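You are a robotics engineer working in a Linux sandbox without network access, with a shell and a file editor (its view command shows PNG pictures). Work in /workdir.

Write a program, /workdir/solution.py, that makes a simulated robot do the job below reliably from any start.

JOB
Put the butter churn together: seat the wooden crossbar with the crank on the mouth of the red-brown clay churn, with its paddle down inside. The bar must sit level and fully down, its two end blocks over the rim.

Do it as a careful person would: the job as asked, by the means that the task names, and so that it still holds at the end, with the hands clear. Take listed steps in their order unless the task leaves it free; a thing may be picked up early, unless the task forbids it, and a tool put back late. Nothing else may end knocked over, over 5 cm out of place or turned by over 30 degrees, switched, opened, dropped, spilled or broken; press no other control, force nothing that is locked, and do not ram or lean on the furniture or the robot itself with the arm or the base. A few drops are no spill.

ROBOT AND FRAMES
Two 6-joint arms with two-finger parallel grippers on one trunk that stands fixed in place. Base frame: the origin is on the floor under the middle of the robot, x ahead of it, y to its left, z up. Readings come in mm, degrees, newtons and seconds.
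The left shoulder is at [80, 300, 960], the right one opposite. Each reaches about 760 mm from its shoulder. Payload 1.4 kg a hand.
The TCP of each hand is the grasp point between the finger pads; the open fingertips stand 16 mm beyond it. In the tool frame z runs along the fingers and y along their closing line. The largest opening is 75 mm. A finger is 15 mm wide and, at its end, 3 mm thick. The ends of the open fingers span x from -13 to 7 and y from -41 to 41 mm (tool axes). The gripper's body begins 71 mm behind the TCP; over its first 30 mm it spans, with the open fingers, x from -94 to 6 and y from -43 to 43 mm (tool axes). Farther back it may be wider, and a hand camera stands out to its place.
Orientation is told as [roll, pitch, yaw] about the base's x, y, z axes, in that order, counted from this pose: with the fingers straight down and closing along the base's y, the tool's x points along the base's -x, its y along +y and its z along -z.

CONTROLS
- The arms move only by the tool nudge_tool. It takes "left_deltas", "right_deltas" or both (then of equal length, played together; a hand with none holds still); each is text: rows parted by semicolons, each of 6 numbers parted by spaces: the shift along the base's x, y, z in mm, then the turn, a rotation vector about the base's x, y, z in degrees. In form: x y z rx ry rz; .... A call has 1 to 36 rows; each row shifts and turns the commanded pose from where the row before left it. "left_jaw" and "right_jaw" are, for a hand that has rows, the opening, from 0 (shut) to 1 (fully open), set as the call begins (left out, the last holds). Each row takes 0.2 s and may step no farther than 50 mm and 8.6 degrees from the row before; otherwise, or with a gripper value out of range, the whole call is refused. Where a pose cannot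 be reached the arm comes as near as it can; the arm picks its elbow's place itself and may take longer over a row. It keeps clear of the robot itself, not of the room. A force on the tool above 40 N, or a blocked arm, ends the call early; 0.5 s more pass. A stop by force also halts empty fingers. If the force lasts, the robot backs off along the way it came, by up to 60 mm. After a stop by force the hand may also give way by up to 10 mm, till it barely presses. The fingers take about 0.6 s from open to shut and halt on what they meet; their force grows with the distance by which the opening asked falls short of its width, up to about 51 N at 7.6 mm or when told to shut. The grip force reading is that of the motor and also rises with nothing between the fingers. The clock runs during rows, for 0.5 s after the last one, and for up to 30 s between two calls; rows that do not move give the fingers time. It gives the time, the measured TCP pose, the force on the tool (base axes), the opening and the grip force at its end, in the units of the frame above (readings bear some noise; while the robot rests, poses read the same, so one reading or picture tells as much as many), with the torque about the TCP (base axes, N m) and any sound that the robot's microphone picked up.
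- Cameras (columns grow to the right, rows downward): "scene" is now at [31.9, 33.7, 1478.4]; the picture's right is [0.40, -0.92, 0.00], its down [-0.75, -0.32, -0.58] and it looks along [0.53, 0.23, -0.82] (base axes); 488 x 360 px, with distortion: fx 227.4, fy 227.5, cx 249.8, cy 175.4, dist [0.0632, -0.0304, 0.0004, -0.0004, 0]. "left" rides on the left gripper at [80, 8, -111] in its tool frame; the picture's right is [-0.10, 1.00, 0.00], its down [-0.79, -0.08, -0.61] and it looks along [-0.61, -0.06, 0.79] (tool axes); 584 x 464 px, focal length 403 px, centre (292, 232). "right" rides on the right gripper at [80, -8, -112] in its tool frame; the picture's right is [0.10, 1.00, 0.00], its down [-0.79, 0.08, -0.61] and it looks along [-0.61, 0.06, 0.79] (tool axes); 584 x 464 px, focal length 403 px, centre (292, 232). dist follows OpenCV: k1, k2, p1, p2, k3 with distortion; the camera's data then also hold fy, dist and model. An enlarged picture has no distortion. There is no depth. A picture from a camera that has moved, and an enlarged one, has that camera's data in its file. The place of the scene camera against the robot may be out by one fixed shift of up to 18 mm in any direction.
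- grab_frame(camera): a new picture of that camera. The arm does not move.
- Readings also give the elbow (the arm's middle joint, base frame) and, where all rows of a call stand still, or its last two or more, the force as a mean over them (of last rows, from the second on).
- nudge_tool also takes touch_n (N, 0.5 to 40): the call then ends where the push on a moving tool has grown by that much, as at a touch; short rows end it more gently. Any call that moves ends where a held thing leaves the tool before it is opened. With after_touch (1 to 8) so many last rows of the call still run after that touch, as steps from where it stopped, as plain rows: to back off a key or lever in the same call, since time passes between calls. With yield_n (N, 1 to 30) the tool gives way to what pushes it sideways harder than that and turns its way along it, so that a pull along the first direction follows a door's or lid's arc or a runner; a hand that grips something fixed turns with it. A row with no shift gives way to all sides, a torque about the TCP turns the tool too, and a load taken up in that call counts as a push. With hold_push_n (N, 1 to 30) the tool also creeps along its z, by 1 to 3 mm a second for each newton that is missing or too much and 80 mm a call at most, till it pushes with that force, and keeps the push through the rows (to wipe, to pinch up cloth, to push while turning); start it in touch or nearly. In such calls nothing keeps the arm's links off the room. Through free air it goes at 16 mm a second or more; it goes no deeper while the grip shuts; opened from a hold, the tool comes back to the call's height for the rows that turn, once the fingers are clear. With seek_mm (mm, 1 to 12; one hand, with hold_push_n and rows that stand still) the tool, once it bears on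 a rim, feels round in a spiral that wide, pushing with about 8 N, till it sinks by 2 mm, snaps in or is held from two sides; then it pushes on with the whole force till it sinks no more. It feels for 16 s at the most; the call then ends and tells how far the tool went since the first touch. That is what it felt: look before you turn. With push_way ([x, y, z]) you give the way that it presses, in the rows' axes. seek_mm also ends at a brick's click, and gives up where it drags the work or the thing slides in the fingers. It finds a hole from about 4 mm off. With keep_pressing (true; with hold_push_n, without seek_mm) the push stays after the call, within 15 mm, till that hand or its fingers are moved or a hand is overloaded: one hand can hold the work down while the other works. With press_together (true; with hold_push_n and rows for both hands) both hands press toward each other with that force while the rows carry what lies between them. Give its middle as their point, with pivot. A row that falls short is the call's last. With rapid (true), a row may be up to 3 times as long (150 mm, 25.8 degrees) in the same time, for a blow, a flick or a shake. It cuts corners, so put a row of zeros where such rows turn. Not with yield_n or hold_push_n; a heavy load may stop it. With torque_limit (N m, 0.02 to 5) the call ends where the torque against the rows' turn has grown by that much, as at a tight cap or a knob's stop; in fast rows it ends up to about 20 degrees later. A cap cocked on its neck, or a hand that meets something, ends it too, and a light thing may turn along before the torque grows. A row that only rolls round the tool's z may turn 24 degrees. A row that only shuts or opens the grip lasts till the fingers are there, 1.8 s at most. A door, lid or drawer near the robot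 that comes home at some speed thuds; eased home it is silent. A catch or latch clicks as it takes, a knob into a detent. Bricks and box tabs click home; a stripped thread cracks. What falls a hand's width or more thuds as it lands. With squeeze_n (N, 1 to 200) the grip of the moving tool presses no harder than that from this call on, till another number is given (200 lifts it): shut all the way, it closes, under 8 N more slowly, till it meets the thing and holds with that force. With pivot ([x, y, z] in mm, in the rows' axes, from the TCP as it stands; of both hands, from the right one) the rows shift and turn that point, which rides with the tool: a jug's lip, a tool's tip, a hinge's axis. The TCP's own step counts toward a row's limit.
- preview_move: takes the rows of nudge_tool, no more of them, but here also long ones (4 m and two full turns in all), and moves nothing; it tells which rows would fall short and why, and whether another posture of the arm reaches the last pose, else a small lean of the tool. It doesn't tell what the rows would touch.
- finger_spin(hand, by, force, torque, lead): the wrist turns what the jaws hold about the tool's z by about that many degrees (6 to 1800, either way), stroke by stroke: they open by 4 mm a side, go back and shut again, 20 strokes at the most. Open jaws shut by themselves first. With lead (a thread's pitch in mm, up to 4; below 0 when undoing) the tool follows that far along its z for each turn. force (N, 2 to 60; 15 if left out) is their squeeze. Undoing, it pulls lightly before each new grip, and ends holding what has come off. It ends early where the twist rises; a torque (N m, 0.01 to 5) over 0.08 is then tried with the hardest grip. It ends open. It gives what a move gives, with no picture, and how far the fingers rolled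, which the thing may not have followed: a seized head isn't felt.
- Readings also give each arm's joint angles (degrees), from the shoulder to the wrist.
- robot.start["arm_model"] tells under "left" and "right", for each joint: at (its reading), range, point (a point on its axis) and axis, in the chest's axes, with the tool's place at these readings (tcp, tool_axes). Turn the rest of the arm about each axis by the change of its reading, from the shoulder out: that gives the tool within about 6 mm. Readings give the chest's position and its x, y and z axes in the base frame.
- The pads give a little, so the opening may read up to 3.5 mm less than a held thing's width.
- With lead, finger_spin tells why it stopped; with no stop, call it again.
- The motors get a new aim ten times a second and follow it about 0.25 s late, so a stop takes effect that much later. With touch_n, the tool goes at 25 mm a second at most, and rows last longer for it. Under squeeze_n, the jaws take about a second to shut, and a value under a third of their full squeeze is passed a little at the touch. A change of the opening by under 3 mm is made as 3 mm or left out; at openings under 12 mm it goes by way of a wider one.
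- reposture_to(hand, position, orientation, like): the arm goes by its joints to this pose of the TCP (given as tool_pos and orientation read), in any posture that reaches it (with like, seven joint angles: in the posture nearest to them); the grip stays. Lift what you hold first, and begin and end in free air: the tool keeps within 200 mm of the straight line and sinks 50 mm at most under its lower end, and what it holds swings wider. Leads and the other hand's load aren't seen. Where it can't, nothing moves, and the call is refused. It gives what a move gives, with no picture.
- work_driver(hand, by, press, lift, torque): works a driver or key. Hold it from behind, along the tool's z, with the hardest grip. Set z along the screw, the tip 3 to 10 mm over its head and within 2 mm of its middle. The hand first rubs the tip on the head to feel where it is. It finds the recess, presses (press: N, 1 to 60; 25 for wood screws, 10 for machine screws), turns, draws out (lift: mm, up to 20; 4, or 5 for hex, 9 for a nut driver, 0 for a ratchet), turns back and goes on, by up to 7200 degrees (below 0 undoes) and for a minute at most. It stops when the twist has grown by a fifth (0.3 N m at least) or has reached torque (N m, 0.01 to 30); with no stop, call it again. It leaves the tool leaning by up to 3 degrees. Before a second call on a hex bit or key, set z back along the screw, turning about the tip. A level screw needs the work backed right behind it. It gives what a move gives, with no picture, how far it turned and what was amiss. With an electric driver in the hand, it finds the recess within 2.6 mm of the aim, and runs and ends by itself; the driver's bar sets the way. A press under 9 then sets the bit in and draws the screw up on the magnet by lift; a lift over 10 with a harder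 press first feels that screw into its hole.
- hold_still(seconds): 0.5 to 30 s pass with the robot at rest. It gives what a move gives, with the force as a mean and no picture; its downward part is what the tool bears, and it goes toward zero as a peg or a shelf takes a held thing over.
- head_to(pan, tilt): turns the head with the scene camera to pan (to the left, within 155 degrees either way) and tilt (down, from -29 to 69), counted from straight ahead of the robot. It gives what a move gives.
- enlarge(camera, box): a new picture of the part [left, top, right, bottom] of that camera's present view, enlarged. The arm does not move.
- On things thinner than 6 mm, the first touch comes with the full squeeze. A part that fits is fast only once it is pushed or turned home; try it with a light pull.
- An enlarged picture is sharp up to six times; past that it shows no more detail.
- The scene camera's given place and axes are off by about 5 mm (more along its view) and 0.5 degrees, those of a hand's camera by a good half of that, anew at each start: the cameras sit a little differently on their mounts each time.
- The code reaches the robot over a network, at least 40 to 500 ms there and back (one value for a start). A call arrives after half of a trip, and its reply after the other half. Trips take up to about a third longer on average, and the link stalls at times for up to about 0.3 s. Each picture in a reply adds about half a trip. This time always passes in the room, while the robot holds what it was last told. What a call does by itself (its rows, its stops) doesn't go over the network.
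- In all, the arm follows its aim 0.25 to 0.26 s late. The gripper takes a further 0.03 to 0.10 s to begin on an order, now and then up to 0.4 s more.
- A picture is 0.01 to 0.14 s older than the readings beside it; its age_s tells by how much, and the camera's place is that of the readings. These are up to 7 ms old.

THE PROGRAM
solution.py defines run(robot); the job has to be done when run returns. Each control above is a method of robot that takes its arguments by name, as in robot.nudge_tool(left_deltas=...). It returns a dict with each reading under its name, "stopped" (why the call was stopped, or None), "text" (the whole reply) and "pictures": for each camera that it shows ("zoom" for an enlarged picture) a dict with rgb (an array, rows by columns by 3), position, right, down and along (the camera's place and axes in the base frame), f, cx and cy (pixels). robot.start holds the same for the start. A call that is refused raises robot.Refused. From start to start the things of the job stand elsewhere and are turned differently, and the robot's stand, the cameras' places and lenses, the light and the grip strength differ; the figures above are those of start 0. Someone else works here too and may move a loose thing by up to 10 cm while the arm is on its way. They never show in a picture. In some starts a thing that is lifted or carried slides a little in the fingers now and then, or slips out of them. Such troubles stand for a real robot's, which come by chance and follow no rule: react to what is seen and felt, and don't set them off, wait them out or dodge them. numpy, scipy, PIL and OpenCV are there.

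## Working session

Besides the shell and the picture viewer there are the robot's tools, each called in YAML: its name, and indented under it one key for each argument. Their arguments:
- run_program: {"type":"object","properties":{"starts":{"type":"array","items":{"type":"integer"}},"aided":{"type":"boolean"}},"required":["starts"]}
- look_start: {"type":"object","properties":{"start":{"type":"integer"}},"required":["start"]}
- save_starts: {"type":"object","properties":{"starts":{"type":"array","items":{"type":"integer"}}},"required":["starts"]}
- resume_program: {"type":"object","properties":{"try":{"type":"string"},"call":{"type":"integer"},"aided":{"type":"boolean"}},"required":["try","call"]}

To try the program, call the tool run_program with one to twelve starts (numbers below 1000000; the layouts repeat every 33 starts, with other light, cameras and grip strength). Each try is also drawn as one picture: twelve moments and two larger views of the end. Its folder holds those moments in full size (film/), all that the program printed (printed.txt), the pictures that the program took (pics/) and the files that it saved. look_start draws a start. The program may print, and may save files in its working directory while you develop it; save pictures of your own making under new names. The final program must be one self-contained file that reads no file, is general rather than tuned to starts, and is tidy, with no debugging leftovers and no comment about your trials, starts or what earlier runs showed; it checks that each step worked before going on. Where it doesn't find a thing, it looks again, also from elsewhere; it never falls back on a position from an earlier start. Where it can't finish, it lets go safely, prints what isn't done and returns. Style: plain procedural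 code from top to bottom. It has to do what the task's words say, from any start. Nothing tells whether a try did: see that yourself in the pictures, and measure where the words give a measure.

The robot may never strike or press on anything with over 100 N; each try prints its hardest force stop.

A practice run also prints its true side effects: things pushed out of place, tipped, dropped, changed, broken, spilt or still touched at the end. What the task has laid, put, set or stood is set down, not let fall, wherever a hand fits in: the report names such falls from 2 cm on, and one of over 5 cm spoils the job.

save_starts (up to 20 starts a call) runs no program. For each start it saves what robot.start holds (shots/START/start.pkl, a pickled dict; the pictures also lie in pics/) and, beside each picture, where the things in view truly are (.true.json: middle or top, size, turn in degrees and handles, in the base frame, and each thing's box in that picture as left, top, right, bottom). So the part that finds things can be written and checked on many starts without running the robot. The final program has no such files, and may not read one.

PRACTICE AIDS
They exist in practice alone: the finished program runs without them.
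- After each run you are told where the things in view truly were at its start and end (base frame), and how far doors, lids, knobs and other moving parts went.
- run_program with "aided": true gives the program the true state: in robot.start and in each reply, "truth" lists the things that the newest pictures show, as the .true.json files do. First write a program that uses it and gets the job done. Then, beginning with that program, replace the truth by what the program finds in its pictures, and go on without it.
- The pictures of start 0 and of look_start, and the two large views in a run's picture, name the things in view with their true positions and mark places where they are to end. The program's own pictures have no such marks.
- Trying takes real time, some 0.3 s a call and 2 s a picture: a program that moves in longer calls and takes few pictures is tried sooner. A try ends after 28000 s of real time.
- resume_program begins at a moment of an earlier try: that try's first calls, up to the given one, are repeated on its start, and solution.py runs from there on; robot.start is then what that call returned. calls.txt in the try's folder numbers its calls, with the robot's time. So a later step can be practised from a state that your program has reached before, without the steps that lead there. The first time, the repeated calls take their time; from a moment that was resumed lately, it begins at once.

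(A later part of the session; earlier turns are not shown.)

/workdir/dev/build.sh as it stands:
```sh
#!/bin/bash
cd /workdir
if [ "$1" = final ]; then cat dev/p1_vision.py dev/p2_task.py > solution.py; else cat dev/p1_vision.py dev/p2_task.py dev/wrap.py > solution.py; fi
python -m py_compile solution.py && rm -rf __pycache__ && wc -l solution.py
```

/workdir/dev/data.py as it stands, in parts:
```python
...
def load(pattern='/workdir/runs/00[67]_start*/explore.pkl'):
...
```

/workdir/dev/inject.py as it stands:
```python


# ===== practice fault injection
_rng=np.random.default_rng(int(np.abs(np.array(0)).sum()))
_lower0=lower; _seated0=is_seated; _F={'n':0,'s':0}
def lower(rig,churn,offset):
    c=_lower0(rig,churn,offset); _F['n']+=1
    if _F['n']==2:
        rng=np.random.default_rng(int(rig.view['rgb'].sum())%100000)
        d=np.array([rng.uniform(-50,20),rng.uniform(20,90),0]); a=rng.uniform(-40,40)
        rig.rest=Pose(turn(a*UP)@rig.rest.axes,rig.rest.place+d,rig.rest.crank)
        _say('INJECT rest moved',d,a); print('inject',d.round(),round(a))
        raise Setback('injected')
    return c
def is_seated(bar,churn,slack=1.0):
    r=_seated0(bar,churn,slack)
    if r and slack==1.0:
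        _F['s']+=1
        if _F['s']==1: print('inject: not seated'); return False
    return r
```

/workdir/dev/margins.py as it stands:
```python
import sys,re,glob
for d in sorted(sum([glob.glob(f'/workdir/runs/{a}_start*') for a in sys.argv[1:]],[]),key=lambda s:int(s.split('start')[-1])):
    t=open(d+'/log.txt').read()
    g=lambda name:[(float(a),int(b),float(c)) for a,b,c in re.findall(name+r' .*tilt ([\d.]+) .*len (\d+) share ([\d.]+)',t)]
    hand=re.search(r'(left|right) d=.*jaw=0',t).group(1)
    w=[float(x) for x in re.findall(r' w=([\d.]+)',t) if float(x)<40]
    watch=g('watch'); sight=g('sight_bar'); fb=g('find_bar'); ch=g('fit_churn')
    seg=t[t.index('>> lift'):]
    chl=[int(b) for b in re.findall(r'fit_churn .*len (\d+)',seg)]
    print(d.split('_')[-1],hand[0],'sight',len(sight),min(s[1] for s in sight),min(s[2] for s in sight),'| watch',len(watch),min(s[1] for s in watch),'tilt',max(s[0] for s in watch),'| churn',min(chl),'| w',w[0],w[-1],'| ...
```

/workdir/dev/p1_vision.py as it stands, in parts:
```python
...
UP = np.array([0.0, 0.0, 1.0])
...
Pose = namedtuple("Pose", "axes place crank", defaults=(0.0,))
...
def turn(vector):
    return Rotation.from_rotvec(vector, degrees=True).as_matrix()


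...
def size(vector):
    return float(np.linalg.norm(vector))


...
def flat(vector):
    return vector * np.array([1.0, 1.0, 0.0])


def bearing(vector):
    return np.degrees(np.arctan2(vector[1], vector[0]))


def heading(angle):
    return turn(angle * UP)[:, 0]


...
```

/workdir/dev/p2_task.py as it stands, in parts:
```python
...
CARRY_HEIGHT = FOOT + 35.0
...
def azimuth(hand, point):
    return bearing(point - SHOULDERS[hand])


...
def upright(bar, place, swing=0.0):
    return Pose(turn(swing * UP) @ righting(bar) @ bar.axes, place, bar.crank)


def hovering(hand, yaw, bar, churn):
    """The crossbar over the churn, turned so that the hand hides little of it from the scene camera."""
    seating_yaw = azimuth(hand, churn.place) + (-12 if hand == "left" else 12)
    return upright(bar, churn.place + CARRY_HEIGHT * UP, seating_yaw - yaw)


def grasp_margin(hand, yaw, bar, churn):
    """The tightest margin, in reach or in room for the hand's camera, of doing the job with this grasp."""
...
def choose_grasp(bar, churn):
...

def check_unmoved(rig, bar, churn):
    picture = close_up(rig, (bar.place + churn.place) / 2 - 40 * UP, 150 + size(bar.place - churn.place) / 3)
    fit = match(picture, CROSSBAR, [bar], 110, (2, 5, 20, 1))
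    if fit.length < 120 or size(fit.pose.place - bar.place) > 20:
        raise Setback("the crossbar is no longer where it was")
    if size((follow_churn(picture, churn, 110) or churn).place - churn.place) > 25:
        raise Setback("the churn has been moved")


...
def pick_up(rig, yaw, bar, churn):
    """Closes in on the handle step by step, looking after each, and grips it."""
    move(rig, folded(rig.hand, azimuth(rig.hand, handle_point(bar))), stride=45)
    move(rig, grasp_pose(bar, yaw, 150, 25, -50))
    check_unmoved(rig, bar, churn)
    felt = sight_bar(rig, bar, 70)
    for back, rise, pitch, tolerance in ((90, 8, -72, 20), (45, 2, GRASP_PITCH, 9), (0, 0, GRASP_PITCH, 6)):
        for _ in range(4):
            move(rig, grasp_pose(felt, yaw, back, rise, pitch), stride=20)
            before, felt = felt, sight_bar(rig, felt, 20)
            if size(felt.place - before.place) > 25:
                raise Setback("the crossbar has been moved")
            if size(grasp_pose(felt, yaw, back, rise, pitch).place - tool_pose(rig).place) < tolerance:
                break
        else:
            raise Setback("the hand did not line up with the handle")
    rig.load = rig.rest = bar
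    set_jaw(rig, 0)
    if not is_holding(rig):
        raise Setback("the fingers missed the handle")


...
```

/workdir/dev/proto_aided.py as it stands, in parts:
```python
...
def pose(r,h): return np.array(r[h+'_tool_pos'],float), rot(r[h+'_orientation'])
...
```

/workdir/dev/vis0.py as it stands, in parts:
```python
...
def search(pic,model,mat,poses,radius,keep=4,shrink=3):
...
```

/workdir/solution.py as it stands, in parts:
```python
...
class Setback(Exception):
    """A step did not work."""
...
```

```bash
cd /workdir && awk '/>> pick_up/{n++} n==2' runs/019_start12/log.txt | sed -n '/>> carry/,/>> park/p' | cut -c1-170 | sed -E "s/\{'camera': '([a-z]+)'(, 'box'.*\])?\}/\1/"; python dev/show.py 019_start3:34,35 019_start12:38,39
```

```text
>> carry []
#74 t=133.6 right d=[  13.4 -327.1    5.8    0.4   -0.6  -22.5] jaw=None -> [591.4, -195.8, 1167.9] [2.8, -82.5, 13.8] w=20.3 F=[-1.5, 1.4, -1.1] stop=None
#75 pic33 enlarge scene  TRUE bar [ 608. -237. 1133.] yaw 138.0 tilt 1 churn [611.0, -244.0]
      watch bar13 [ 613.4 -246.3 1140.9] yaw 138 tilt 1.0 cr -0 len 466 share 0.38 (0.5s)
#76 pic34 enlarge scene  TRUE bar [ 608. -237. 1133.] yaw 138.0 tilt 1 churn [611.0, -244.0]
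      fit_churn churn [ 616.9 -253.5  960.3] yaw -0 tilt 0.1 cr 0 len 495 share 0.84 (0.1s)
>> seat []
>> lower [array([ 0.,  0., 60.])]
#77 t=139.1 right d=[   4.2   -6.8 -120.9   -0.8    0.7    0. ] jaw=None -> [594.1, -202.7, 1046.4] [1.8, -81.3, 14.8] w=20.3 F=[0.6, 0.9, -0.5] stop=None
#78 pic35 enlarge scene  TRUE bar [ 610. -245. 1013.] yaw 138.0 tilt 1 churn [611.0, -244.0]
      watch bar10 [ 617.7 -255.7 1023.7] yaw 138 tilt 2.8 cr -0 len 355 share 0.32 (0.4s)
      fit_churn churn [ 616.4 -253.6  960.7] yaw -0 tilt 0.2 cr 0 len 302 share 0.47 (0.1s)
>> lower [array([ 0. ,  0. , 33.5])]
#79 t=141.5 right d=[  0.9   0.8 -27.2   1.7   2.2   0. ] jaw=None -> [594.2, -202.9, 1019.2] [8.6, -79.5, 7.8] w=20.3 F=[-0.2, 0.7, 0.1] stop=None
#80 pic36 enlarge scene  TRUE bar [ 608. -244.  984.] yaw 138.0 tilt 3 churn [611.0, -244.0]
      watch bar10 [ 616.9 -253.6  995.7] yaw 139 tilt 0.9 cr -0 len 348 share 0.31 (0.4s)
      fit_churn churn [ 616.4 -253.6  960.7] yaw -0 tilt 0.2 cr 0 len 305 share 0.43 (0.2s)
>> lower [array([0., 0., 8.])]
#81 t=144.0 right d=[  0.8  -0.2 -26.9   0.1   0.9   0. ] jaw=None -> [595.9, -203.9, 995.9] [12.1, -79.2, 4.6] w=20.3 F=[2.0, 1.0, -0.1] stop=None
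#82 pic37 enlarge scene  TRUE bar [ 610. -245.  960.] yaw 138.0 tilt 4 churn [611.0, -244.0]
      watch bar10 [ 617.6 -254.5  971.5] yaw 139 tilt 0.7 cr -0 len 353 share 0.32 (0.4s)
      fit_churn churn [ 616.7 -253.5  960.3] yaw -0 tilt 0.2 cr 0 len 335 share 0.43 (0.2s)
>> lower [array([0., 0., 0.])]
#83 t=146.1 right d=[ -0.7   1.3 -12.   -0.6  -0.2   0. ] jaw=None -> [596.5, -202.9, 992.3] [10.2, -80.7, 6.7] w=20.3 F=[0.5, -0.1, 1.1] stop=None
#84 pic38 enlarge scene  TRUE bar [ 612. -245.  958.] yaw 138.0 tilt 3 churn [611.0, -244.0]
      watch bar10 [ 617.8 -255.2  970.3] yaw 138 tilt 1.0 cr -0 len 375 share 0.34 (0.5s)
      fit_churn churn [ 616.6 -253.5  960.4] yaw -0 tilt 0.2 cr 0 len 331 share 0.43 (0.2s)
>> lower [array([0., 0., 0.])]
#85 t=148.3 right d=[-0.   1.6 -9.5 -0.1  1.   0. ] jaw=None -> [599.2, -202.3, 989.5] [6.3, -81.4, 10.5] w=20.3 F=[0.3, 1.2, 2.4] stop=None
#86 pic39 enlarge scene  TRUE bar [ 615. -245.  956.] yaw 136.0 tilt 2 churn [611.0, -244.0]
      watch bar10 [ 622.5 -254.4  969.1] yaw 137 tilt 2.9 cr -0 len 351 share 0.32 (0.5s)
      fit_churn churn [ 616.8 -253.6  960.2] yaw -0 tilt 0.2 cr 0 len 342 share 0.44 (0.2s)
#87 t=151.8 right d=[-3.4  0.3 78.6  0.6  2.8  0. ] jaw=None -> [590.8, -203.9, 1049.1] [11.2, -75.5, 4.8] w=20.3 F=[-4.8, -1.1, -2.9] stop=None
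#88 t=153.8 right d=[ 5.   1.9 19.   0.4 -3.2  0.9] jaw=None -> [595.7, -200.2, 1066.5] [13.7, -78.0, 3.3] w=20.3 F=[-1.9, -0.8, -1.1] stop=None
#89 pic40 enlarge scene  TRUE bar [ 611. -241. 1029.] yaw 139.0 tilt 5 churn [605.0, -251.0]
      watch bar13 [ 615.8 -251.  1036.6] yaw 139 tilt 4.6 cr -0 len 454 share 0.35 (0.6s)
>> lower [array([-3. ,  2.6, 60. ])]
#90 t=156.1 right d=[ -4.9   1.7 -21.1  -2.3  -4.    0. ] jaw=None -> [591.6, -198.3, 1045.8] [-0.2, -81.4, 17.7] w=20.3 F=[0.3, -1.6, 0.4] stop=None
#91 pic41 enlarge scene  TRUE bar [ 610. -241. 1012.] yaw 140.0 tilt 1 churn [605.0, -251.0]
      watch bar10 [ 613.4 -250.9 1025. ] yaw 139 tilt 2.2 cr -0 len 376 share 0.34 (0.4s)
      fit_churn churn [ 611.3 -260.8  960. ] yaw -0 tilt 0.3 cr 0 len 286 share 0.45 (0.2s)
>> lower [array([-3. ,  2.6, 33.5])]
#92 t=158.8 right d=[ -4.4  -8.5 -29.2   1.8   1.2   0. ] jaw=None -> [587.0, -205.0, 1018.0] [10.0, -80.7, 7.2] w=20.3 F=[1.1, 0.8, -0.6] stop=None
#93 pic42 enlarge scene  TRUE bar [ 604. -244.  983.] yaw 139.0 tilt 3 churn [605.0, -251.0]
      watch bar10 [ 607.5 -254.2  996.2] yaw 139 tilt 0.7 cr -0 len 346 share 0.31 (0.5s)
      fit_churn churn [ 611.3 -260.8  959.9] yaw -0 tilt 0.3 cr 0 len 303 share 0.43 (0.2s)
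>> lower [array([-3. ,  2.6, 30.5])]
#94 t=160.9 right d=[ 0.8 -4.4 -4.9  0.6  0.3  0. ] jaw=None -> [587.4, -209.0, 1011.8] [13.9, -80.7, 3.6] w=20.3 F=[0.2, 1.4, -0.1] stop=None
#95 pic43 enlarge scene  TRUE bar [ 604. -248.  976.] yaw 140.0 tilt 3 churn [605.0, -251.0]
      watch bar10 [ 606.8 -258.9  990.3] yaw 138 tilt 0.7 cr -0 len 360 share 0.33 (0.4s)
      fit_churn churn [ 611.2 -260.7  960. ] yaw -0 tilt 0.3 cr 0 len 315 share 0.43 (0.2s)
>> lower [array([-3. ,  2.6,  8. ])]
#96 t=163.2 right d=[  1.1   0.3 -22.    0.6  -0.3   0. ] jaw=None -> [589.5, -208.6, 993.5] [15.1, -81.3, 2.4] w=20.3 F=[0.2, -0.4, 1.7] stop=None
#97 pic44 enlarge scene  TRUE bar [ 607. -247.  958.] yaw 139.0 tilt 3 churn [605.0, -251.0]
      watch bar10 [ 609.5 -258.3  972.6] yaw 138 tilt 0.6 cr -0 len 378 share 0.35 (0.5s)
      fit_churn churn [ 611.8 -260.8  959.5] yaw -0 tilt 0.3 cr 0 len 339 share 0.44 (0.2s)
>> lower [array([-3. ,  2.6,  0. ])]
#98 t=165.4 right d=[ -1.   -0.2 -11.9   0.4   0.5   0. ] jaw=None -> [590.4, -208.3, 992.3] [18.0, -83.0, -0.5] w=20.3 F=[1.7, 0.2, 1.4] stop=None
#99 pic45 enlarge scene  TRUE bar [ 609. -247.  958.] yaw 138.0 tilt 3 churn [605.0, -251.0]
      watch bar10 [ 616.1 -257.8  963.9] yaw 138 tilt 3.9 cr -0 len 389 share 0.36 (0.5s)
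      fit_churn churn [ 611.9 -260.8  959.4] yaw -0 tilt 0.3 cr 0 len 334 share 0.43 (0.2s)
>> lower [array([-3. ,  2.6,  0. ])]
#100 t=167.6 right d=[-6.7  2.2 -4.9 -3.5  1.7  0. ] jaw=None -> [587.1, -207.1, 986.4] [-3.5, -81.9, 21.6] w=20.3 F=[4.7, -0.2, -1.8] stop=None
#101 pic46 enlarge scene  TRUE bar [ 607. -249.  954.] yaw 140.0 tilt 0 churn [605.0, -251.0]
      watch bar10 [ 613.3 -259.5  960.2] yaw 140 tilt 0.8 cr -0 len 402 share 0.37 (0.5s)
      fit_churn churn [ 611.4 -260.7  960. ] yaw -0 tilt 0.3 cr 0 len 374 share 0.46 (0.2s)
>> let_go []
#102 t=170.0 right d=[0. 0. 0. 0. 0. 0.] jaw=1 -> [587.3, -207.2, 987.1] [-4.5, -82.0, 22.1] w=74.9 F=[3.5, -0.9, -1.5] stop=None
#103 t=171.2 settled -> [587.3, -207.1, 987.2] [-4.5, -82.0, 22.1] w=74.9 F=[3.6, -0.4, -1.9] stop=None
#104 t=173.3 right d=[-57.2 -18.1   8.    0.    0.    0. ] jaw=None -> [533.2, -224.5, 1003.8] [-6.4, -83.3, 23.6] w=74.9 F=[4.0, 0.1, -0.6] stop=None
#105 t=175.6 right d=[-41.2 -12.8  63.4  -7.8  27.3   0.1] jaw=None -> [487.4, -236.5, 1069.2] [0.3, -55.1, 17.9] w=74.9 F=[-6.0, -1.0, -4.4] stop=None
>> park []
```

View /workdir/pics/a.png

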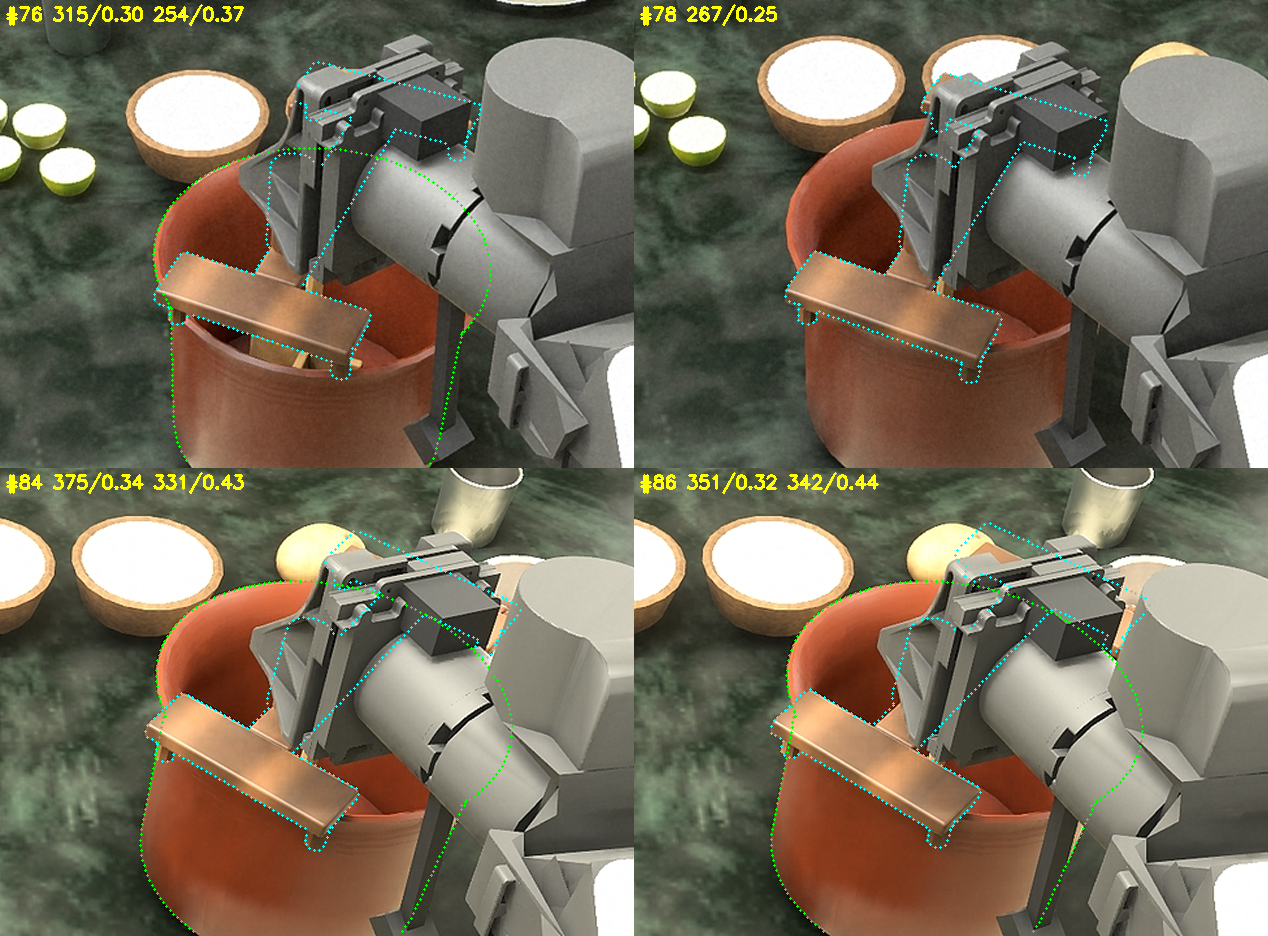

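```bash
cd /workdir && cat dev/data.py | head -40; cat > dev/t9.py <<'E'
import sys,glob,json,re
src=open('/workdir/dev/p1_vision.py').read()+open('/workdir/dev/p2_task.py').read()
exec(src)
lay={}
for f in glob.glob('/workdir/shots/*/pics/*scene*.true.json')+glob.glob('/workdir/shots/*/*scene*.true.json'):
    s=int(re.search(r'shots/(\d+)',f).group(1))%33
    t=json.load(open(f)); t=t if isinstance(t,list) else t.get('things',t)
    d={x['name']:x for x in t}
    if 'churn crossbar' in d and 'butter churn' in d: lay[s]=(d['churn crossbar']['centre'][:2],d['butter churn']['centre'][:2])
print(len(lay))
hov0=hovering
def make(cap):
    def hov(hand,yaw,bar,churn):
        side=-1 if hand=='left' else 1
        swing=azimuth(hand,churn.place)+12*side-yaw
        hidden=side*((bearing(churn.place)-bearing(bar.axes[:,0])-swing+90)%180-90)
        return upright(bar,churn.place+CARRY_HEIGHT*UP,swing+side*np.clip(hidden,0,cap))
    return hov
def hid(hand,yaw,bar,churn):
    side=-1 if hand=='left' else 1
    h=hovering(hand,yaw,bar,churn)
    return side*((bearing(churn.place)-bearing(h.axes[:,0])+90)%180-90)
for cap in (0,18):
    hovering=make(cap)
    row=[]
    for s in sorted(lay):
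        b,c=lay[s]; bar=Pose(turn(180*UP),np.r_[b,940.]); ch=Pose(np.eye(3),np.r_[c,953.])
        h,y=choose_grasp(bar,ch); row.append(f"{s}{h[0]}:{y:.0f}/{grasp_margin(h,y,bar,ch):.0f}/{hid(h,y,bar,ch):.0f}")
    print(cap,' '.join(row))
    rng=np.random.default_rng(0); ok=0; n=0; H=[]
    for k in range(400):
        b,c=lay[rng.choice(sorted(lay))]
        a=rng.uniform(0,360); b2=np.r_[b,940.]+rng.uniform(30,100)*heading(a)
        if size(flat(b2-np.r_[c,0]))<170 or b2[0]<540: continue
        bar=Pose(turn((180+rng.uniform(-30,30))*UP),b2); ch=Pose(np.eye(3),np.r_[c,953.]); n+=1
        try: h,y=choose_grasp(bar,ch); ok+=1; H.append(hid(h,y,bar,ch))
        except Setback: pass
    H=np.array(H); print('  moved bar: feasible',ok,'of',n,'hidden>8:',(H>8).sum())
E
python dev/t9.py
```

```text
import pickle,glob,numpy as np
def load(pattern='/workdir/runs/00[67]_start*/explore.pkl'):
    out=[]
    for f in sorted(glob.glob(pattern),key=lambda f:int(f.split('start')[1].split('/')[0])):
        s=int(f.split('start')[1].split('/')[0]); T={}
        for tag,r,st in pickle.load(open(f,'rb')):
            for t in r['truth']: T[t['name']]=t
            k,p=list(r['pictures'].items())[0]
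            out.append(dict(start=s,tag=tag,cam=k,pic=p,truth=dict(T),state=st))
    return out
33
0 0r:41/70/2 1r:41/78/-1 2r:18/96/-23 3l:-15/42/-23 4l:-11/102/-31 5r:36/71/-3 6r:18/97/-25 7r:39/41/-0 8r:41/78/2 9r:41/78/2 10r:39/41/1 11r:41/78/1 12r:38/110/-1 13r:41/78/-3 14l:-21/90/-19 15r:28/101/-12 16l:-10/47/-28 17r:41/78/1 18r:18/94/-25 19r:41/78/1 20r:38/96/-1 21r:41/78/-0 22r:41/78/-1 23r:38/109/-1 24r:38/110/-0 25r:39/41/-1 26r:38/110/-2 27r:39/41/-2 28r:39/41/-1 29r:39/41/-1 30r:41/78/1 31r:36/71/-4 32r:39/27/2
  moved bar: feasible 344 of 354 hidden>8: 79
18 0r:41/69/0 1r:41/78/-1 2r:18/96/-23 3l:-15/42/-23 4l:-11/102/-31 5r:36/71/-3 6r:18/97/-25 7r:39/41/-0 8r:41/78/0 9r:41/78/-0 10r:39/41/0 11r:41/78/0 12r:38/110/-1 13r:41/78/-3 14l:-21/90/-19 15r:28/101/-12 16l:-10/47/-28 17r:41/78/0 18r:18/94/-25 19r:41/78/0 20r:38/96/-1 21r:41/78/-0 22r:41/78/-1 23r:38/109/-1 24r:38/110/-0 25r:39/41/-1 26r:38/110/-2 27r:39/41/-2 28r:39/41/-1 29r:39/41/-1 30r:41/78/0 31r:36/71/-4 32r:39/26/0
  moved bar: feasible 344 of 354 hidden>8: 17
```

```bash
cd /workdir && python - <<'E'
p='dev/p2_task.py'
s=open(p).read()
a='''    seating_yaw = azimuth(hand, churn.place) + (-12 if hand == "left" else 12)
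    return upright(bar, churn.place + CARRY_HEIGHT * UP, seating_yaw - yaw)
'''
b='''    side = -1 if hand == "left" else 1
    swing = azimuth(hand, churn.place) + 12 * side - yaw
    behind_hand = side * ((bearing(churn.place) - bearing(bar.axes[:, 0]) - swing + 90) % 180 - 90)
    return upright(bar, churn.place + CARRY_HEIGHT * UP, swing + side * np.clip(behind_hand, 0, 18))
'''
assert a in s
open(p,'w').write(s.replace(a,b))
p='dev/inject.py'
s=open(p).read()
s=s.replace("a=rng.uniform(-40,40)","a=rng.uniform(-30,-15)").replace("if _F['s']==1:","if _F['s']==0:")
open(p,'w').write(s)
E
cat dev/p1_vision.py dev/p2_task.py dev/wrap.py dev/inject.py > solution.py
```

```text
(no output)
```

run_program:
  starts: [12,3,32]
  aided: true

```text
start 12: the program ran to its end; ended at 161 s after 93 calls; force stops 0; side effects: none; picture: runs/020_start12/film.png
truly, at the start (base frame, mm): churn crossbar middle [630.0, 100.0, 933.0], turned -180.0 degrees; butter churn middle [611.0, -244.0, 876.0], turned -120.0 degrees; churn crank middle [609.0, 100.0, 905.0], turned to 0.0 degrees (shut 0.0, open 360.0); batter cup middle [799.0, 270.0, 838.0], turned 170.0 degrees; linen top drawer middle [671.0, -450.0, 606.0], slid to 0.0 (shut 0.0, open 360.0)
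truly, at the end (base frame, mm): churn crossbar middle [613.0, -245.0, 947.0], turned 156.0 degrees; churn crank middle [593.0, -238.0, 918.0], turned to 4.0 degrees (shut 0.0, open 360.0); butter churn middle [611.0, -244.0, 876.0], turned -120.0 degrees
truly, parts that move: churn crank turns from 0 (shut) to 360 (open) degrees: 0 at the start, -0.4 to 4 on the way, 4 at the end; linen top drawer slides from 0 (shut) to 360 (open) mm: 0 at the start, 0 to 0 on the way, 0 at the end
inject [-12.  35.   0.] -25
Setback: injected.
The crossbar sits level on the churn with its paddle inside.

start 3: the program ran to its end; ended at 139 s after 91 calls; force stops 0; side effects: none; picture: runs/020_start3/film.png
truly, at the start (base frame, mm): churn crossbar middle [680.0, 150.0, 933.0], turned -180.0 degrees; churn crank middle [659.0, 150.0, 905.0], turned to 0.0 degrees (shut 0.0, open 360.0); butter churn middle [635.0, -87.0, 876.0], turned -170.0 degrees; linen top drawer middle [721.0, -400.0, 606.0], slid to 0.0 (shut 0.0, open 360.0)
truly, at the end (base frame, mm): churn crossbar middle [635.0, -89.0, 947.0], turned 130.0 degrees
truly, parts that move: churn crank turns from 0 (shut) to 360 (open) degrees: 0 at the start, 0 to 1.1 on the way, 1 at the end; linen top drawer slides from 0 (shut) to 360 (open) mm: 0 at the start, 0 to 0 on the way, 0 at the end
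inject [-33.  29.   0.] -17
Setback: injected.
The crossbar sits level on the churn with its paddle inside.

start 32: the program ran to its end; ended at 170 s after 94 calls; force stops 0; side effects: none; picture: runs/020_start32/film.png
truly, at the start (base frame, mm): churn crossbar middle [680.0, 150.0, 933.0], turned -180.0 degrees; churn crank middle [659.0, 150.0, 905.0], turned to 0.0 degrees (shut 0.0, open 360.0); butter churn middle [712.0, -30.0, 876.0], turned 178.0 degrees; linen top drawer middle [721.0, -400.0, 606.0], slid to 0.0 (shut 0.0, open 360.0)
truly, at the end (base frame, mm): churn crossbar middle [711.0, -30.0, 947.0], turned 177.0 degrees
truly, parts that move: churn crank turns from 0 (shut) to 360 (open) degrees: 0 at the start, -1.3 to 0 on the way, -1.3 at the end; linen top drawer slides from 0 (shut) to 360 (open) mm: 0 at the start, 0 to 0 on the way, 0 at the end
inject [-39.  46.   0.] -18
Setback: injected.
The crossbar sits level on the churn with its paddle inside.
```

```bash
cd /workdir && python dev/margins.py 020; for s in 12 3 32; do echo == $s; awk '/>> pick_up/{n++} n==2' runs/020_start$s/log.txt | sed -n '/>> seat/,/>> let_go/p' | grep -E 'watch|TRUE' | sed -E "s/.*TRUE/TRUE/" | paste - - | cut -c1-170; done
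```

```text
start3 l sight 8 733 0.58 | watch 15 522 tilt 5.7 | churn 396 | w 21.6 21.2 | find [115, 953, 122, 1142, 808] 0.6 | stops 0 setbacks 1
start12 r sight 10 765 0.63 | watch 14 333 tilt 2.3 | churn 169 | w 21.8 19.1 | find [146, 953, 149, 1150, 727] 0.2 | stops 0 setbacks 1
start32 r sight 10 786 0.63 | watch 15 214 tilt 11.5 | churn 265 | w 22.5 22.3 | find [169, 946, 157, 1136, 711] 0.6 | stops 0 setbacks 1
== 12
TRUE bar [ 609. -245. 1010.] yaw 156.0 tilt 1 churn [611.0, -244.0]	      watch bar10 [ 613.6 -254.  1018.3] yaw 156 tilt 1.1 cr -1 len 535 share 0.46 (0.5s)
TRUE bar [ 613. -246.  985.] yaw 156.0 tilt 0 churn [611.0, -244.0]	      watch bar10 [ 617.9 -255.   993.8] yaw 156 tilt 0.4 cr -1 len 487 share 0.41 (0.5s)
TRUE bar [ 612. -246.  960.] yaw 156.0 tilt 0 churn [611.0, -244.0]	      watch bar10 [ 616.9 -254.9  968.6] yaw 156 tilt 0.3 cr -1 len 489 share 0.42 (0.5s)
TRUE bar [ 613. -245.  954.] yaw 156.0 tilt 0 churn [611.0, -244.0]	      watch bar10 [ 617.8 -254.2  963.1] yaw 156 tilt 0.4 cr -1 len 482 share 0.41 (0.5s)
== 3
TRUE bar [ 628.  -83. 1005.] yaw 130.0 tilt 3 churn [635.0, -87.0]	      watch bar10 [ 630.8  -80.  1010.9] yaw 129 tilt 2.6 cr 1 len 578 share 0.53 (0.5s)
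TRUE bar [633. -87. 993.] yaw 130.0 tilt 1 churn [635.0, -87.0]	      watch bar10 [638.5 -84.2 996.7] yaw 129 tilt 0.6 cr 1 len 557 share 0.50 (0.5s)
TRUE bar [632. -87. 965.] yaw 130.0 tilt 1 churn [635.0, -87.0]	      watch bar10 [632.7 -84.1 973. ] yaw 130 tilt 0.8 cr 1 len 541 share 0.48 (0.5s)
TRUE bar [635. -89. 954.] yaw 130.0 tilt 0 churn [635.0, -87.0]	      watch bar10 [637.3 -86.5 960.2] yaw 129 tilt 0.6 cr 1 len 562 share 0.51 (0.5s)
== 32
TRUE bar [ 707.  -31. 1012.] yaw 177.0 tilt 0 churn [712.0, -30.0]	      watch bar10 [ 711.5  -49.4 1017.2] yaw 177 tilt 0.6 cr -1 len 531 share 0.47 (0.5s)
TRUE bar [709. -31. 989.] yaw 177.0 tilt 0 churn [712.0, -30.0]	      watch bar10 [711.7 -48.7 995.1] yaw 177 tilt 0.2 cr -1 len 515 share 0.45 (0.4s)
TRUE bar [711. -30. 962.] yaw 177.0 tilt 1 churn [712.0, -30.0]	      watch bar10 [713.6 -47.9 968.7] yaw 177 tilt 0.3 cr -1 len 508 share 0.45 (0.4s)
TRUE bar [711. -30. 955.] yaw 177.0 tilt 1 churn [712.0, -30.0]	      watch bar10 [714.3 -48.5 961.6] yaw 177 tilt 0.3 cr -1 len 489 share 0.43 (0.5s)
```

```bash
cd /workdir && grep -B1 -A3 "tilt 11.5" runs/020_start32/log.txt | cut -c1-170 | sed -E "s/\{'camera': '([a-z]+)'(, 'box'.*\])?\}/\1/"; python - <<'E'
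import re,glob,numpy as np
rows=[]
for f in sorted(glob.glob('/workdir/runs/01[3-9]_start*/log.txt')+glob.glob('/workdir/runs/020_start*/log.txt')):
    L=open(f).read().splitlines(); last=None; lastbar=None
    for i,l in enumerate(L):
        if 'fit_churn' in l:
            p=np.array(re.search(r'\[(.*?)\]',l).group(1).split(),float); n=int(re.search(r'len (\d+)',l).group(1))
            if 'check_unmoved' in L[i-1]:
                q=np.array(re.search(r'\[(.*?)\]',L[i-1]).group(1).split(),float)
                rows.append((n,round(np.linalg.norm(p-last)),f.split('/')[-2],int(re.search(r'len (\d+)',L[i-1]).group(1)),round(np.linalg.norm(q-lastbar))))
            elif n>600: last=p
        if 'find_bar' in l: lastbar=np.array(re.search(r'\[(.*?)\]',l).group(1).split(),float)
print(len(rows)); print([(r[0],r[1]) for r in sorted(rows)]); print(sorted((r[3],r[4]) for r in rows))
E
```

```text
#27 pic11 enlarge scene  TRUE bar [ 635.  116. 1113.] yaw -177.0 tilt 11 churn [712.0, -30.0]
      watch bar13 [ 639.4   98.9 1120. ] yaw 3 tilt 11.5 cr 180 len 618 share 0.50 (0.6s)
>> carry []
#28 t=51.0 right d=[  66.5 -148.3    5.5    6.5   -9.6   -4.1] jaw=None -> [668.6, -27.7, 1163.8] [-157.4, -84.7, -170.1] w=22.0 F=[-3.8, -1.8, -2.7] stop=None
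#29 pic12 enlarge scene  TRUE bar [ 708.  -29. 1127.] yaw -180.0 tilt 4 churn [712.0, -30.0]
71
[(127, 5), (148, 3), (149, 2), (150, 3), (152, 7), (153, 1), (154, 1), (154, 2), (154, 5), (155, 2), (158, 3), (160, 2), (161, 2), (163, 1), (163, 5), (163, 6), (164, 1), (167, 1), (169, 1), (169, 1), (175, 1), (176, 2), (178, 2), (180, 2), (180, 2), (181, 8), (189, 1), (189, 2), (191, 1), (192, 1), (193, 1), (196, 1), (199, 1), (200, 1), (206, 1), (206, 1), (215, 1), (219, 1), (223, 2), (223, 2), (230, 1), (230, 1), (231, 1), (232, 1), (237, 0), (238, 1), (243, 1), (250, 1), (265, 1), (268, 1), (287, 1), (289, 1), (436, 0), (481, 0), (485, 0), (489, 1), (490, 1), (493, 0), (499, 1), (506, 0), (509, 0), (510, 1), (513, 0), (513, 1), (519, 1), (526, 0), (531, 1), (532, 0), (570, 1), (582, 0), (591, 1)]
[(121, 0), (152, 1), (158, 4), (236, 2), (249, 3), (263, 3), (263, 4), (291, 1), (327, 2), (341, 1), (341, 2), (345, 2), (352, 3), (352, 3), (370, 2), (374, 2), (374, 3), (375, 1), (376, 2), (381, 3), (389, 3), (391, 1), (402, 0), (402, 2), (405, 2), (407, 2), (408, 2), (410, 0), (412, 3), (423, 1), (424, 1), (436, 1), (437, 1), (438, 0), (439, 1), (441, 0), (441, 1), (444, 2), (444, 2), (445, 0), (445, 0), (447, 2), (450, 2), (455, 1), (460, 0), (464, 1), (472, 1), (475, 1), (476, 2), (478, 1), (478, 2), (488, 1), (490, 1), (491, 2), (494, 2), (495, 1), (496, 2), (504, 2), (506, 1), (509, 1), (511, 2), (517, 0), (520, 1), (521, 3), (548, 0), (573, 4), (579, 1), (585, 3), (589, 1), (619, 2), (743, 1)]
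```

```bash
cd /workdir && python - <<'E'
import re,glob,numpy as np
rows=[]
P=lambda l:np.array(re.search(r'\[(.*?)\]',l).group(1).split(),float)
for f in sorted(glob.glob('/workdir/runs/01[3-9]_start*/log.txt')+glob.glob('/workdir/runs/020_start*/log.txt')):
    L=open(f).read().splitlines(); lastbar=None; cur=None
    for i,l in enumerate(L):
        if 'find_bar' in l: lastbar=P(l)
        if 'check_unmoved bar' in l:
            cur=dict(run=f.split('/')[-2],pic=re.search(r'pic(\d+)',L[i-1]).group(1),n=int(re.search(r'len (\d+)',l).group(1)),s=[]); rows.append(cur)
        if 'sight_bar' in l and cur: cur['s'].append(np.linalg.norm((P(l)-lastbar)[:2]))
for r in sorted(rows,key=lambda r:r['n'])[:8]: print(r['run'],r['pic'],r['n'])
print('first',sorted(round(r['s'][0]) for r in rows)); print('last',sorted(round(r['s'][-1]) for r in rows))
E
```

```text
020_start32 25 121
015_start39 5 152
017_start51 5 158
013_start18 5 236
018_start18 5 249
015_start35 5 263
015_start40 5 263
015_start29 5 291
first [2, 2, 3, 4, 4, 4, 5, 5, 5, 5, 6, 7, 7, 7, 8, 8, 8, 8, 8, 9, 9, 9, 10, 10, 11, 11, 11, 11, 11, 12, 12, 12, 13, 13, 13, 13, 14, 14, 14, 14, 14, 14, 14, 14, 14, 15, 15, 16, 16, 17, 17, 18, 18, 18, 19, 20, 20, 21, 22, 22, 22, 23, 24, 26, 26, 27, 28, 29, 31, 32, 32]
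last [2, 5, 5, 6, 6, 7, 7, 7, 7, 7, 7, 8, 8, 8, 8, 8, 9, 9, 9, 10, 10, 10, 10, 10, 10, 10, 10, 11, 11, 11, 11, 11, 11, 12, 12, 13, 13, 13, 13, 13, 13, 13, 13, 13, 15, 15, 16, 16, 17, 19, 20, 21, 23, 24, 27, 29, 29, 29, 220, 224, 233, 248, 258, 262, 268, 288, 323, 334, 340, 354, 376]
```

```bash
cd /workdir && python - <<'E'
p='dev/p2_task.py'
s=open(p).read()
def rep(a,b):
    global s
    assert s.count(a)==1,a
    s=s.replace(a,b)
rep('''def check_unmoved(rig, bar, churn):
''','''def check_unmoved(rig, bar, churn):
    """Objects if the scene camera, as far as it can see past the arm, finds either thing somewhere else."""
''')
rep('''    if fit.length < 120 or size(fit.pose.place - bar.place) > 20:
        raise Setback("the crossbar is no longer where it was")
''','''    if fit.length > 200 and size(fit.pose.place - bar.place) > 20:
        raise Setback("the crossbar has been moved")
''')
rep('''            if size(felt.place - before.place) > 25:
''','''            if size(felt.place - before.place) > 25 or size(flat(felt.place - bar.place)) > 60:
''')
open(p,'w').write(s)
E
dev/build.sh final; awk 'length>120{print FILENAME": "FNR": "length}' solution.py; sed -n '/^# -* looking/,$p' solution.py | sed -n '/^# -* picking up/,$p'
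```

```text
735 solution.py
# ---------------------------------------------------------------- picking up

def grasp_pose(bar, yaw, back=0.0, rise=0.0, pitch=GRASP_PITCH):
    """The hand at the crank's handle, or short of it by back and rise."""
    lean = righting(bar).T
    return Pose(lean @ tool_axes(0, pitch, yaw), handle_point(bar) + lean @ ((3 - back) * heading(yaw) + rise * UP))


def upright(bar, place, swing=0.0):
    return Pose(turn(swing * UP) @ righting(bar) @ bar.axes, place, bar.crank)


def hovering(hand, yaw, bar, churn):
    """The crossbar over the churn, turned so that the hand hides little of it from the scene camera."""
    side = -1 if hand == "left" else 1
    swing = azimuth(hand, churn.place) + 12 * side - yaw
    behind_hand = side * ((bearing(churn.place) - bearing(bar.axes[:, 0]) - swing + 90) % 180 - 90)
    return upright(bar, churn.place + CARRY_HEIGHT * UP, swing + side * np.clip(behind_hand, 0, 18))


def grasp_margin(hand, yaw, bar, churn):
    """The tightest margin, in reach or in room for the hand's camera, of doing the job with this grasp."""
    grasp = grasp_pose(bar, yaw)
    hover = carried(grasp, bar, hovering(hand, yaw, bar, churn))
    camera_path = grasp.place - np.outer(range(105, 300, 10), heading(yaw))
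    from_bar = (np.abs((camera_path - bar.place) @ bar.axes)[:, :2] - BAR_CORNER).max(1).min()
    from_shaft = np.linalg.norm(flat(camera_path - bar.place), axis=1).min()
    from_churn = np.linalg.norm(flat(camera_path - churn.place), axis=1).min()
    if from_bar < 15 or from_shaft < RIM_RADIUS + 20:
        return 0.0
    return min(spare_reach(hand, grasp) + 10, spare_reach(hand, hover) + 10, from_churn - RIM_RADIUS - 20)


def choose_grasp(bar, churn):
    options = []
    for hand in HANDS:
        for aside in range(-60, 61, 10):
            yaw = azimuth(hand, handle_point(bar)) + aside
            margin = grasp_margin(hand, yaw, bar, churn)
            if margin > 0:
                options.append((margin - 0.8 * abs(aside), hand, yaw))
    if not options:
        raise Setback("neither hand can both take the crossbar and reach the churn")
    return max(options)[1:]


def sight_bar(rig, expected, slack):
    """The crossbar as the hand's camera places it, within about slack of where it is expected."""
    for spread in (slack, 1.5 * slack):
        guesses = scattered(expected, 50, 1 + spread / 30, spread / 6)
        fit = match(hand_picture(rig), CROSSBAR, guesses, spread, (2 + spread / 10, 2 + spread / 10, spread / 2, 2))
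        if fit.share > 0.35 and fit.length > 350:
            return fit.pose
    raise Setback("the hand's camera does not see the crossbar where it was")


def check_unmoved(rig, bar, churn):
    """Objects if the scene camera, as far as it can see past the arm, finds either thing somewhere else."""
    picture = close_up(rig, (bar.place + churn.place) / 2 - 40 * UP, 150 + size(bar.place - churn.place) / 3)
    fit = match(picture, CROSSBAR, [bar], 110, (2, 5, 20, 1))
    if fit.length > 200 and size(fit.pose.place - bar.place) > 20:
        raise Setback("the crossbar has been moved")
    if size((follow_churn(picture, churn, 110) or churn).place - churn.place) > 25:
        raise Setback("the churn has been moved")


def is_holding(rig):
    return abs(opening(rig) - (HANDLE_WIDTH - 2)) < 6


def pick_up(rig, yaw, bar, churn):
    """Closes in on the handle step by step, looking after each, and grips it."""
    move(rig, folded(rig.hand, azimuth(rig.hand, handle_point(bar))), stride=45)
    move(rig, grasp_pose(bar, yaw, 150, 25, -50))
    check_unmoved(rig, bar, churn)
    felt = sight_bar(rig, bar, 70)
    for back, rise, pitch, tolerance in ((90, 8, -72, 20), (45, 2, GRASP_PITCH, 9), (0, 0, GRASP_PITCH, 6)):
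        for _ in range(4):
            move(rig, grasp_pose(felt, yaw, back, rise, pitch), stride=20)
            before, felt = felt, sight_bar(rig, felt, 20)
            if size(felt.place - before.place) > 25 or size(flat(felt.place - bar.place)) > 60:
                raise Setback("the crossbar has been moved")
            if size(grasp_pose(felt, yaw, back, rise, pitch).place - tool_pose(rig).place) < tolerance:
                break
        else:
            raise Setback("the hand did not line up with the handle")
    rig.load = rig.rest = bar
    set_jaw(rig, 0)
    if not is_holding(rig):
        raise Setback("the fingers missed the handle")


# ------------------------------------------------------- carrying and seating

def hand_for(rig, goal):
    """The pose of the tool that takes the held crossbar to the goal."""
    tool, bar = tool_pose(rig), rig.load
    shift = handle_point(goal) - handle_point(bar)
    return drawn_in(rig.hand, Pose(goal.axes @ bar.axes.T @ tool.axes, tool.place + shift))


def watch(rig, slack, shape=CROSSBAR):
    """Looks where the held crossbar really is. Gives the picture, or None if it does not show there."""
    if not is_holding(rig):
        raise Setback("the crossbar has slipped out of the fingers")
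    for spread in (slack, 2 * slack):
        picture = close_up(rig, rig.load.place - 25 * UP, 110 + spread)
        fit = match(picture, shape, scattered(rig.load, 80, 4, spread / 4), spread, (5, 5, spread / 2, 0), keep=6)
        if fit.length > 280:
            rig.load = fit.pose
            return picture
    return None


def hoist(rig, goal):
    """Takes the crossbar up to the goal. The loaded shoulder sticks short of its aim, so it swings past and back."""
    tool = hand_for(rig, goal)
    shoulder = Pose(np.eye(3), SHOULDERS[rig.hand])
    swung = shoulder._replace(axes=turn(3 * unit(np.cross(tool.place - shoulder.place, UP))))
    for _ in range(5):
        move(rig, carried(tool, shoulder, swung), tool, stride=25)
        miss = tool_pose(rig).place - tool.place
        if miss[2] > -10 and size(flat(miss)) < 20:
            return
    raise Setback(f"the {rig.hand} arm did not get the crossbar high enough")


def paddle_foot(bar):
    return bar.place - FOOT * bar.axes[:, 2]


def lift(rig, churn):
    """Lifts the crossbar until its paddle is higher than the churn's rim."""
    for _ in range(3):
        hoist(rig, upright(rig.load, flat(rig.load.place) + (churn.place[2] + CARRY_HEIGHT) * UP))
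        watch(rig, 30)
        if paddle_foot(rig.load)[2] > churn.place[2] + 18:
            return
    raise Setback("the paddle does not clear the rim")


def carry(rig, churn):
    """Takes the crossbar over the churn's mouth; gives the churn as it stands now."""
    for _ in range(4):
        hoist(rig, hovering(rig.hand, bearing(tool_pose(rig).axes[:, 2]), rig.load, churn))
        seen = watch(rig, 35)
        churn = follow_churn(close_up(rig, churn.place - 60 * UP, 220), churn, 130)
        if not churn:
            raise Setback("the churn is no longer where it was")
        if seen and size(flat(paddle_foot(rig.load) - churn.place)) < 25:
            return churn
    raise Setback("the paddle did not get over the churn's mouth")


def lower(rig, churn, offset):
    """Moves the crossbar to be level and at that offset from the mouth; gives the churn as it stands now."""
    move(rig, hand_for(rig, upright(rig.load, churn.place + offset)), stride=12)
    picture = watch(rig, 20, FRAME + CRANK)
    churn = picture and follow_churn(picture, churn, 15)
    if not churn:
        raise Setback("the crossbar and the churn are not both seen")
    return churn


def seat(rig, churn):
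    """Lowers the paddle into the churn and the bar onto the rim, with the pegs outside it."""
    for along in (0, 4, -4):
        aside = along * flat(rig.load.axes[:, 0])
        churn = lower(rig, churn, aside + 60 * UP)
        for gap in (12, 9, 7, 7):
            churn = lower(rig, churn, aside + (PEG_LENGTH + gap) * UP)
            if peg_clearance(rig.load, churn.place + aside) > 2.5 and tilt(rig.load) < 2.5:
                break
        for height in (8, 0, 0):
            churn = lower(rig, churn, aside + height * UP)
            if height == 0 and is_seated(rig.load, churn, slack=1.4):
                return
            if tilt(rig.load) > 5 or peg_clearance(rig.load, churn.place) < -4:
                break
        hoist(rig, upright(rig.load, churn.place + 85 * UP))
        watch(rig, 20)
    raise Setback("the crossbar did not go down on the rim")


# ---------------------------------------------------------------- letting go

def put_back(rig, churn):
    """Stands the held crossbar where it was taken from or, if it does not get there, rests it on the churn."""
    rest = rig.rest.place
    if size(flat(rig.load.place - rest)) > 20:
        with suppress(Setback):
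            lift(rig, churn)
            hoist(rig, upright(rig.rest, flat(rest) + rig.load.place[2] * UP))
    watch(rig, 35)
    rest = min(rest, churn.place, key=lambda place: size(flat(place - rig.load.place)))
    for height in (30, 5, -3, -3, -3):
        if rig.load.place[2] < rest[2] + 4 and tilt(rig.load) < 3:
            break
        move(rig, hand_for(rig, upright(rig.load, rest + height * UP)), stride=15)
        watch(rig, 20)


def let_go(rig):
    """Opens the hand and backs it away from the handle."""
    rig.load = None
    set_jaw(rig, 1)
    if opening(rig) < 60:
        raise Setback("the fingers did not open")
    tool = tool_pose(rig)
    yaw = bearing(tool.axes[:, 2])
    move(rig, tool._replace(place=tool.place - 60 * heading(yaw) + 8 * UP), stride=15)
    move(rig, Pose(tool_axes(0, -55, yaw), tool.place - 100 * heading(yaw) + 80 * UP))


def back_out(rig, churn):
    """Leaves the crossbar resting and the hand clear, as far as the arm allows."""
    with suppress(Setback, rig.robot.Refused):
        if rig.load and is_holding(rig):
            put_back(rig, churn)
    with suppress(Setback, rig.robot.Refused):
        let_go(rig)


def run(robot):
    """Works until a fresh look shows the crossbar seated.

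    The rig holds the latest readings, the scene camera's view, the working hand,
    the crossbar while it is held (load) and the pose it was taken from (rest).
    """
    rig = SimpleNamespace(robot=robot, readings=robot.start, view=None, hand=None, load=None, rest=None)
    for tries_left in range(4, -1, -1):
        at_work = False
        try:
            park(rig)
            churn, bar = survey(rig)
            if is_seated(bar, churn):
                print("The crossbar sits level on the churn with its paddle inside.")
                return
            if tries_left:
                rig.hand, yaw = choose_grasp(bar, churn)
                at_work = True
                pick_up(rig, yaw, bar, churn)
                lift(rig, churn)
                churn = carry(rig, churn)
                seat(rig, churn)
                let_go(rig)
        except (Setback, robot.Refused) as setback:
            print(f"Setback: {setback}.")
            if at_work:
                back_out(rig, churn)
    print("Not done: the crossbar is not seated on the churn.")
```

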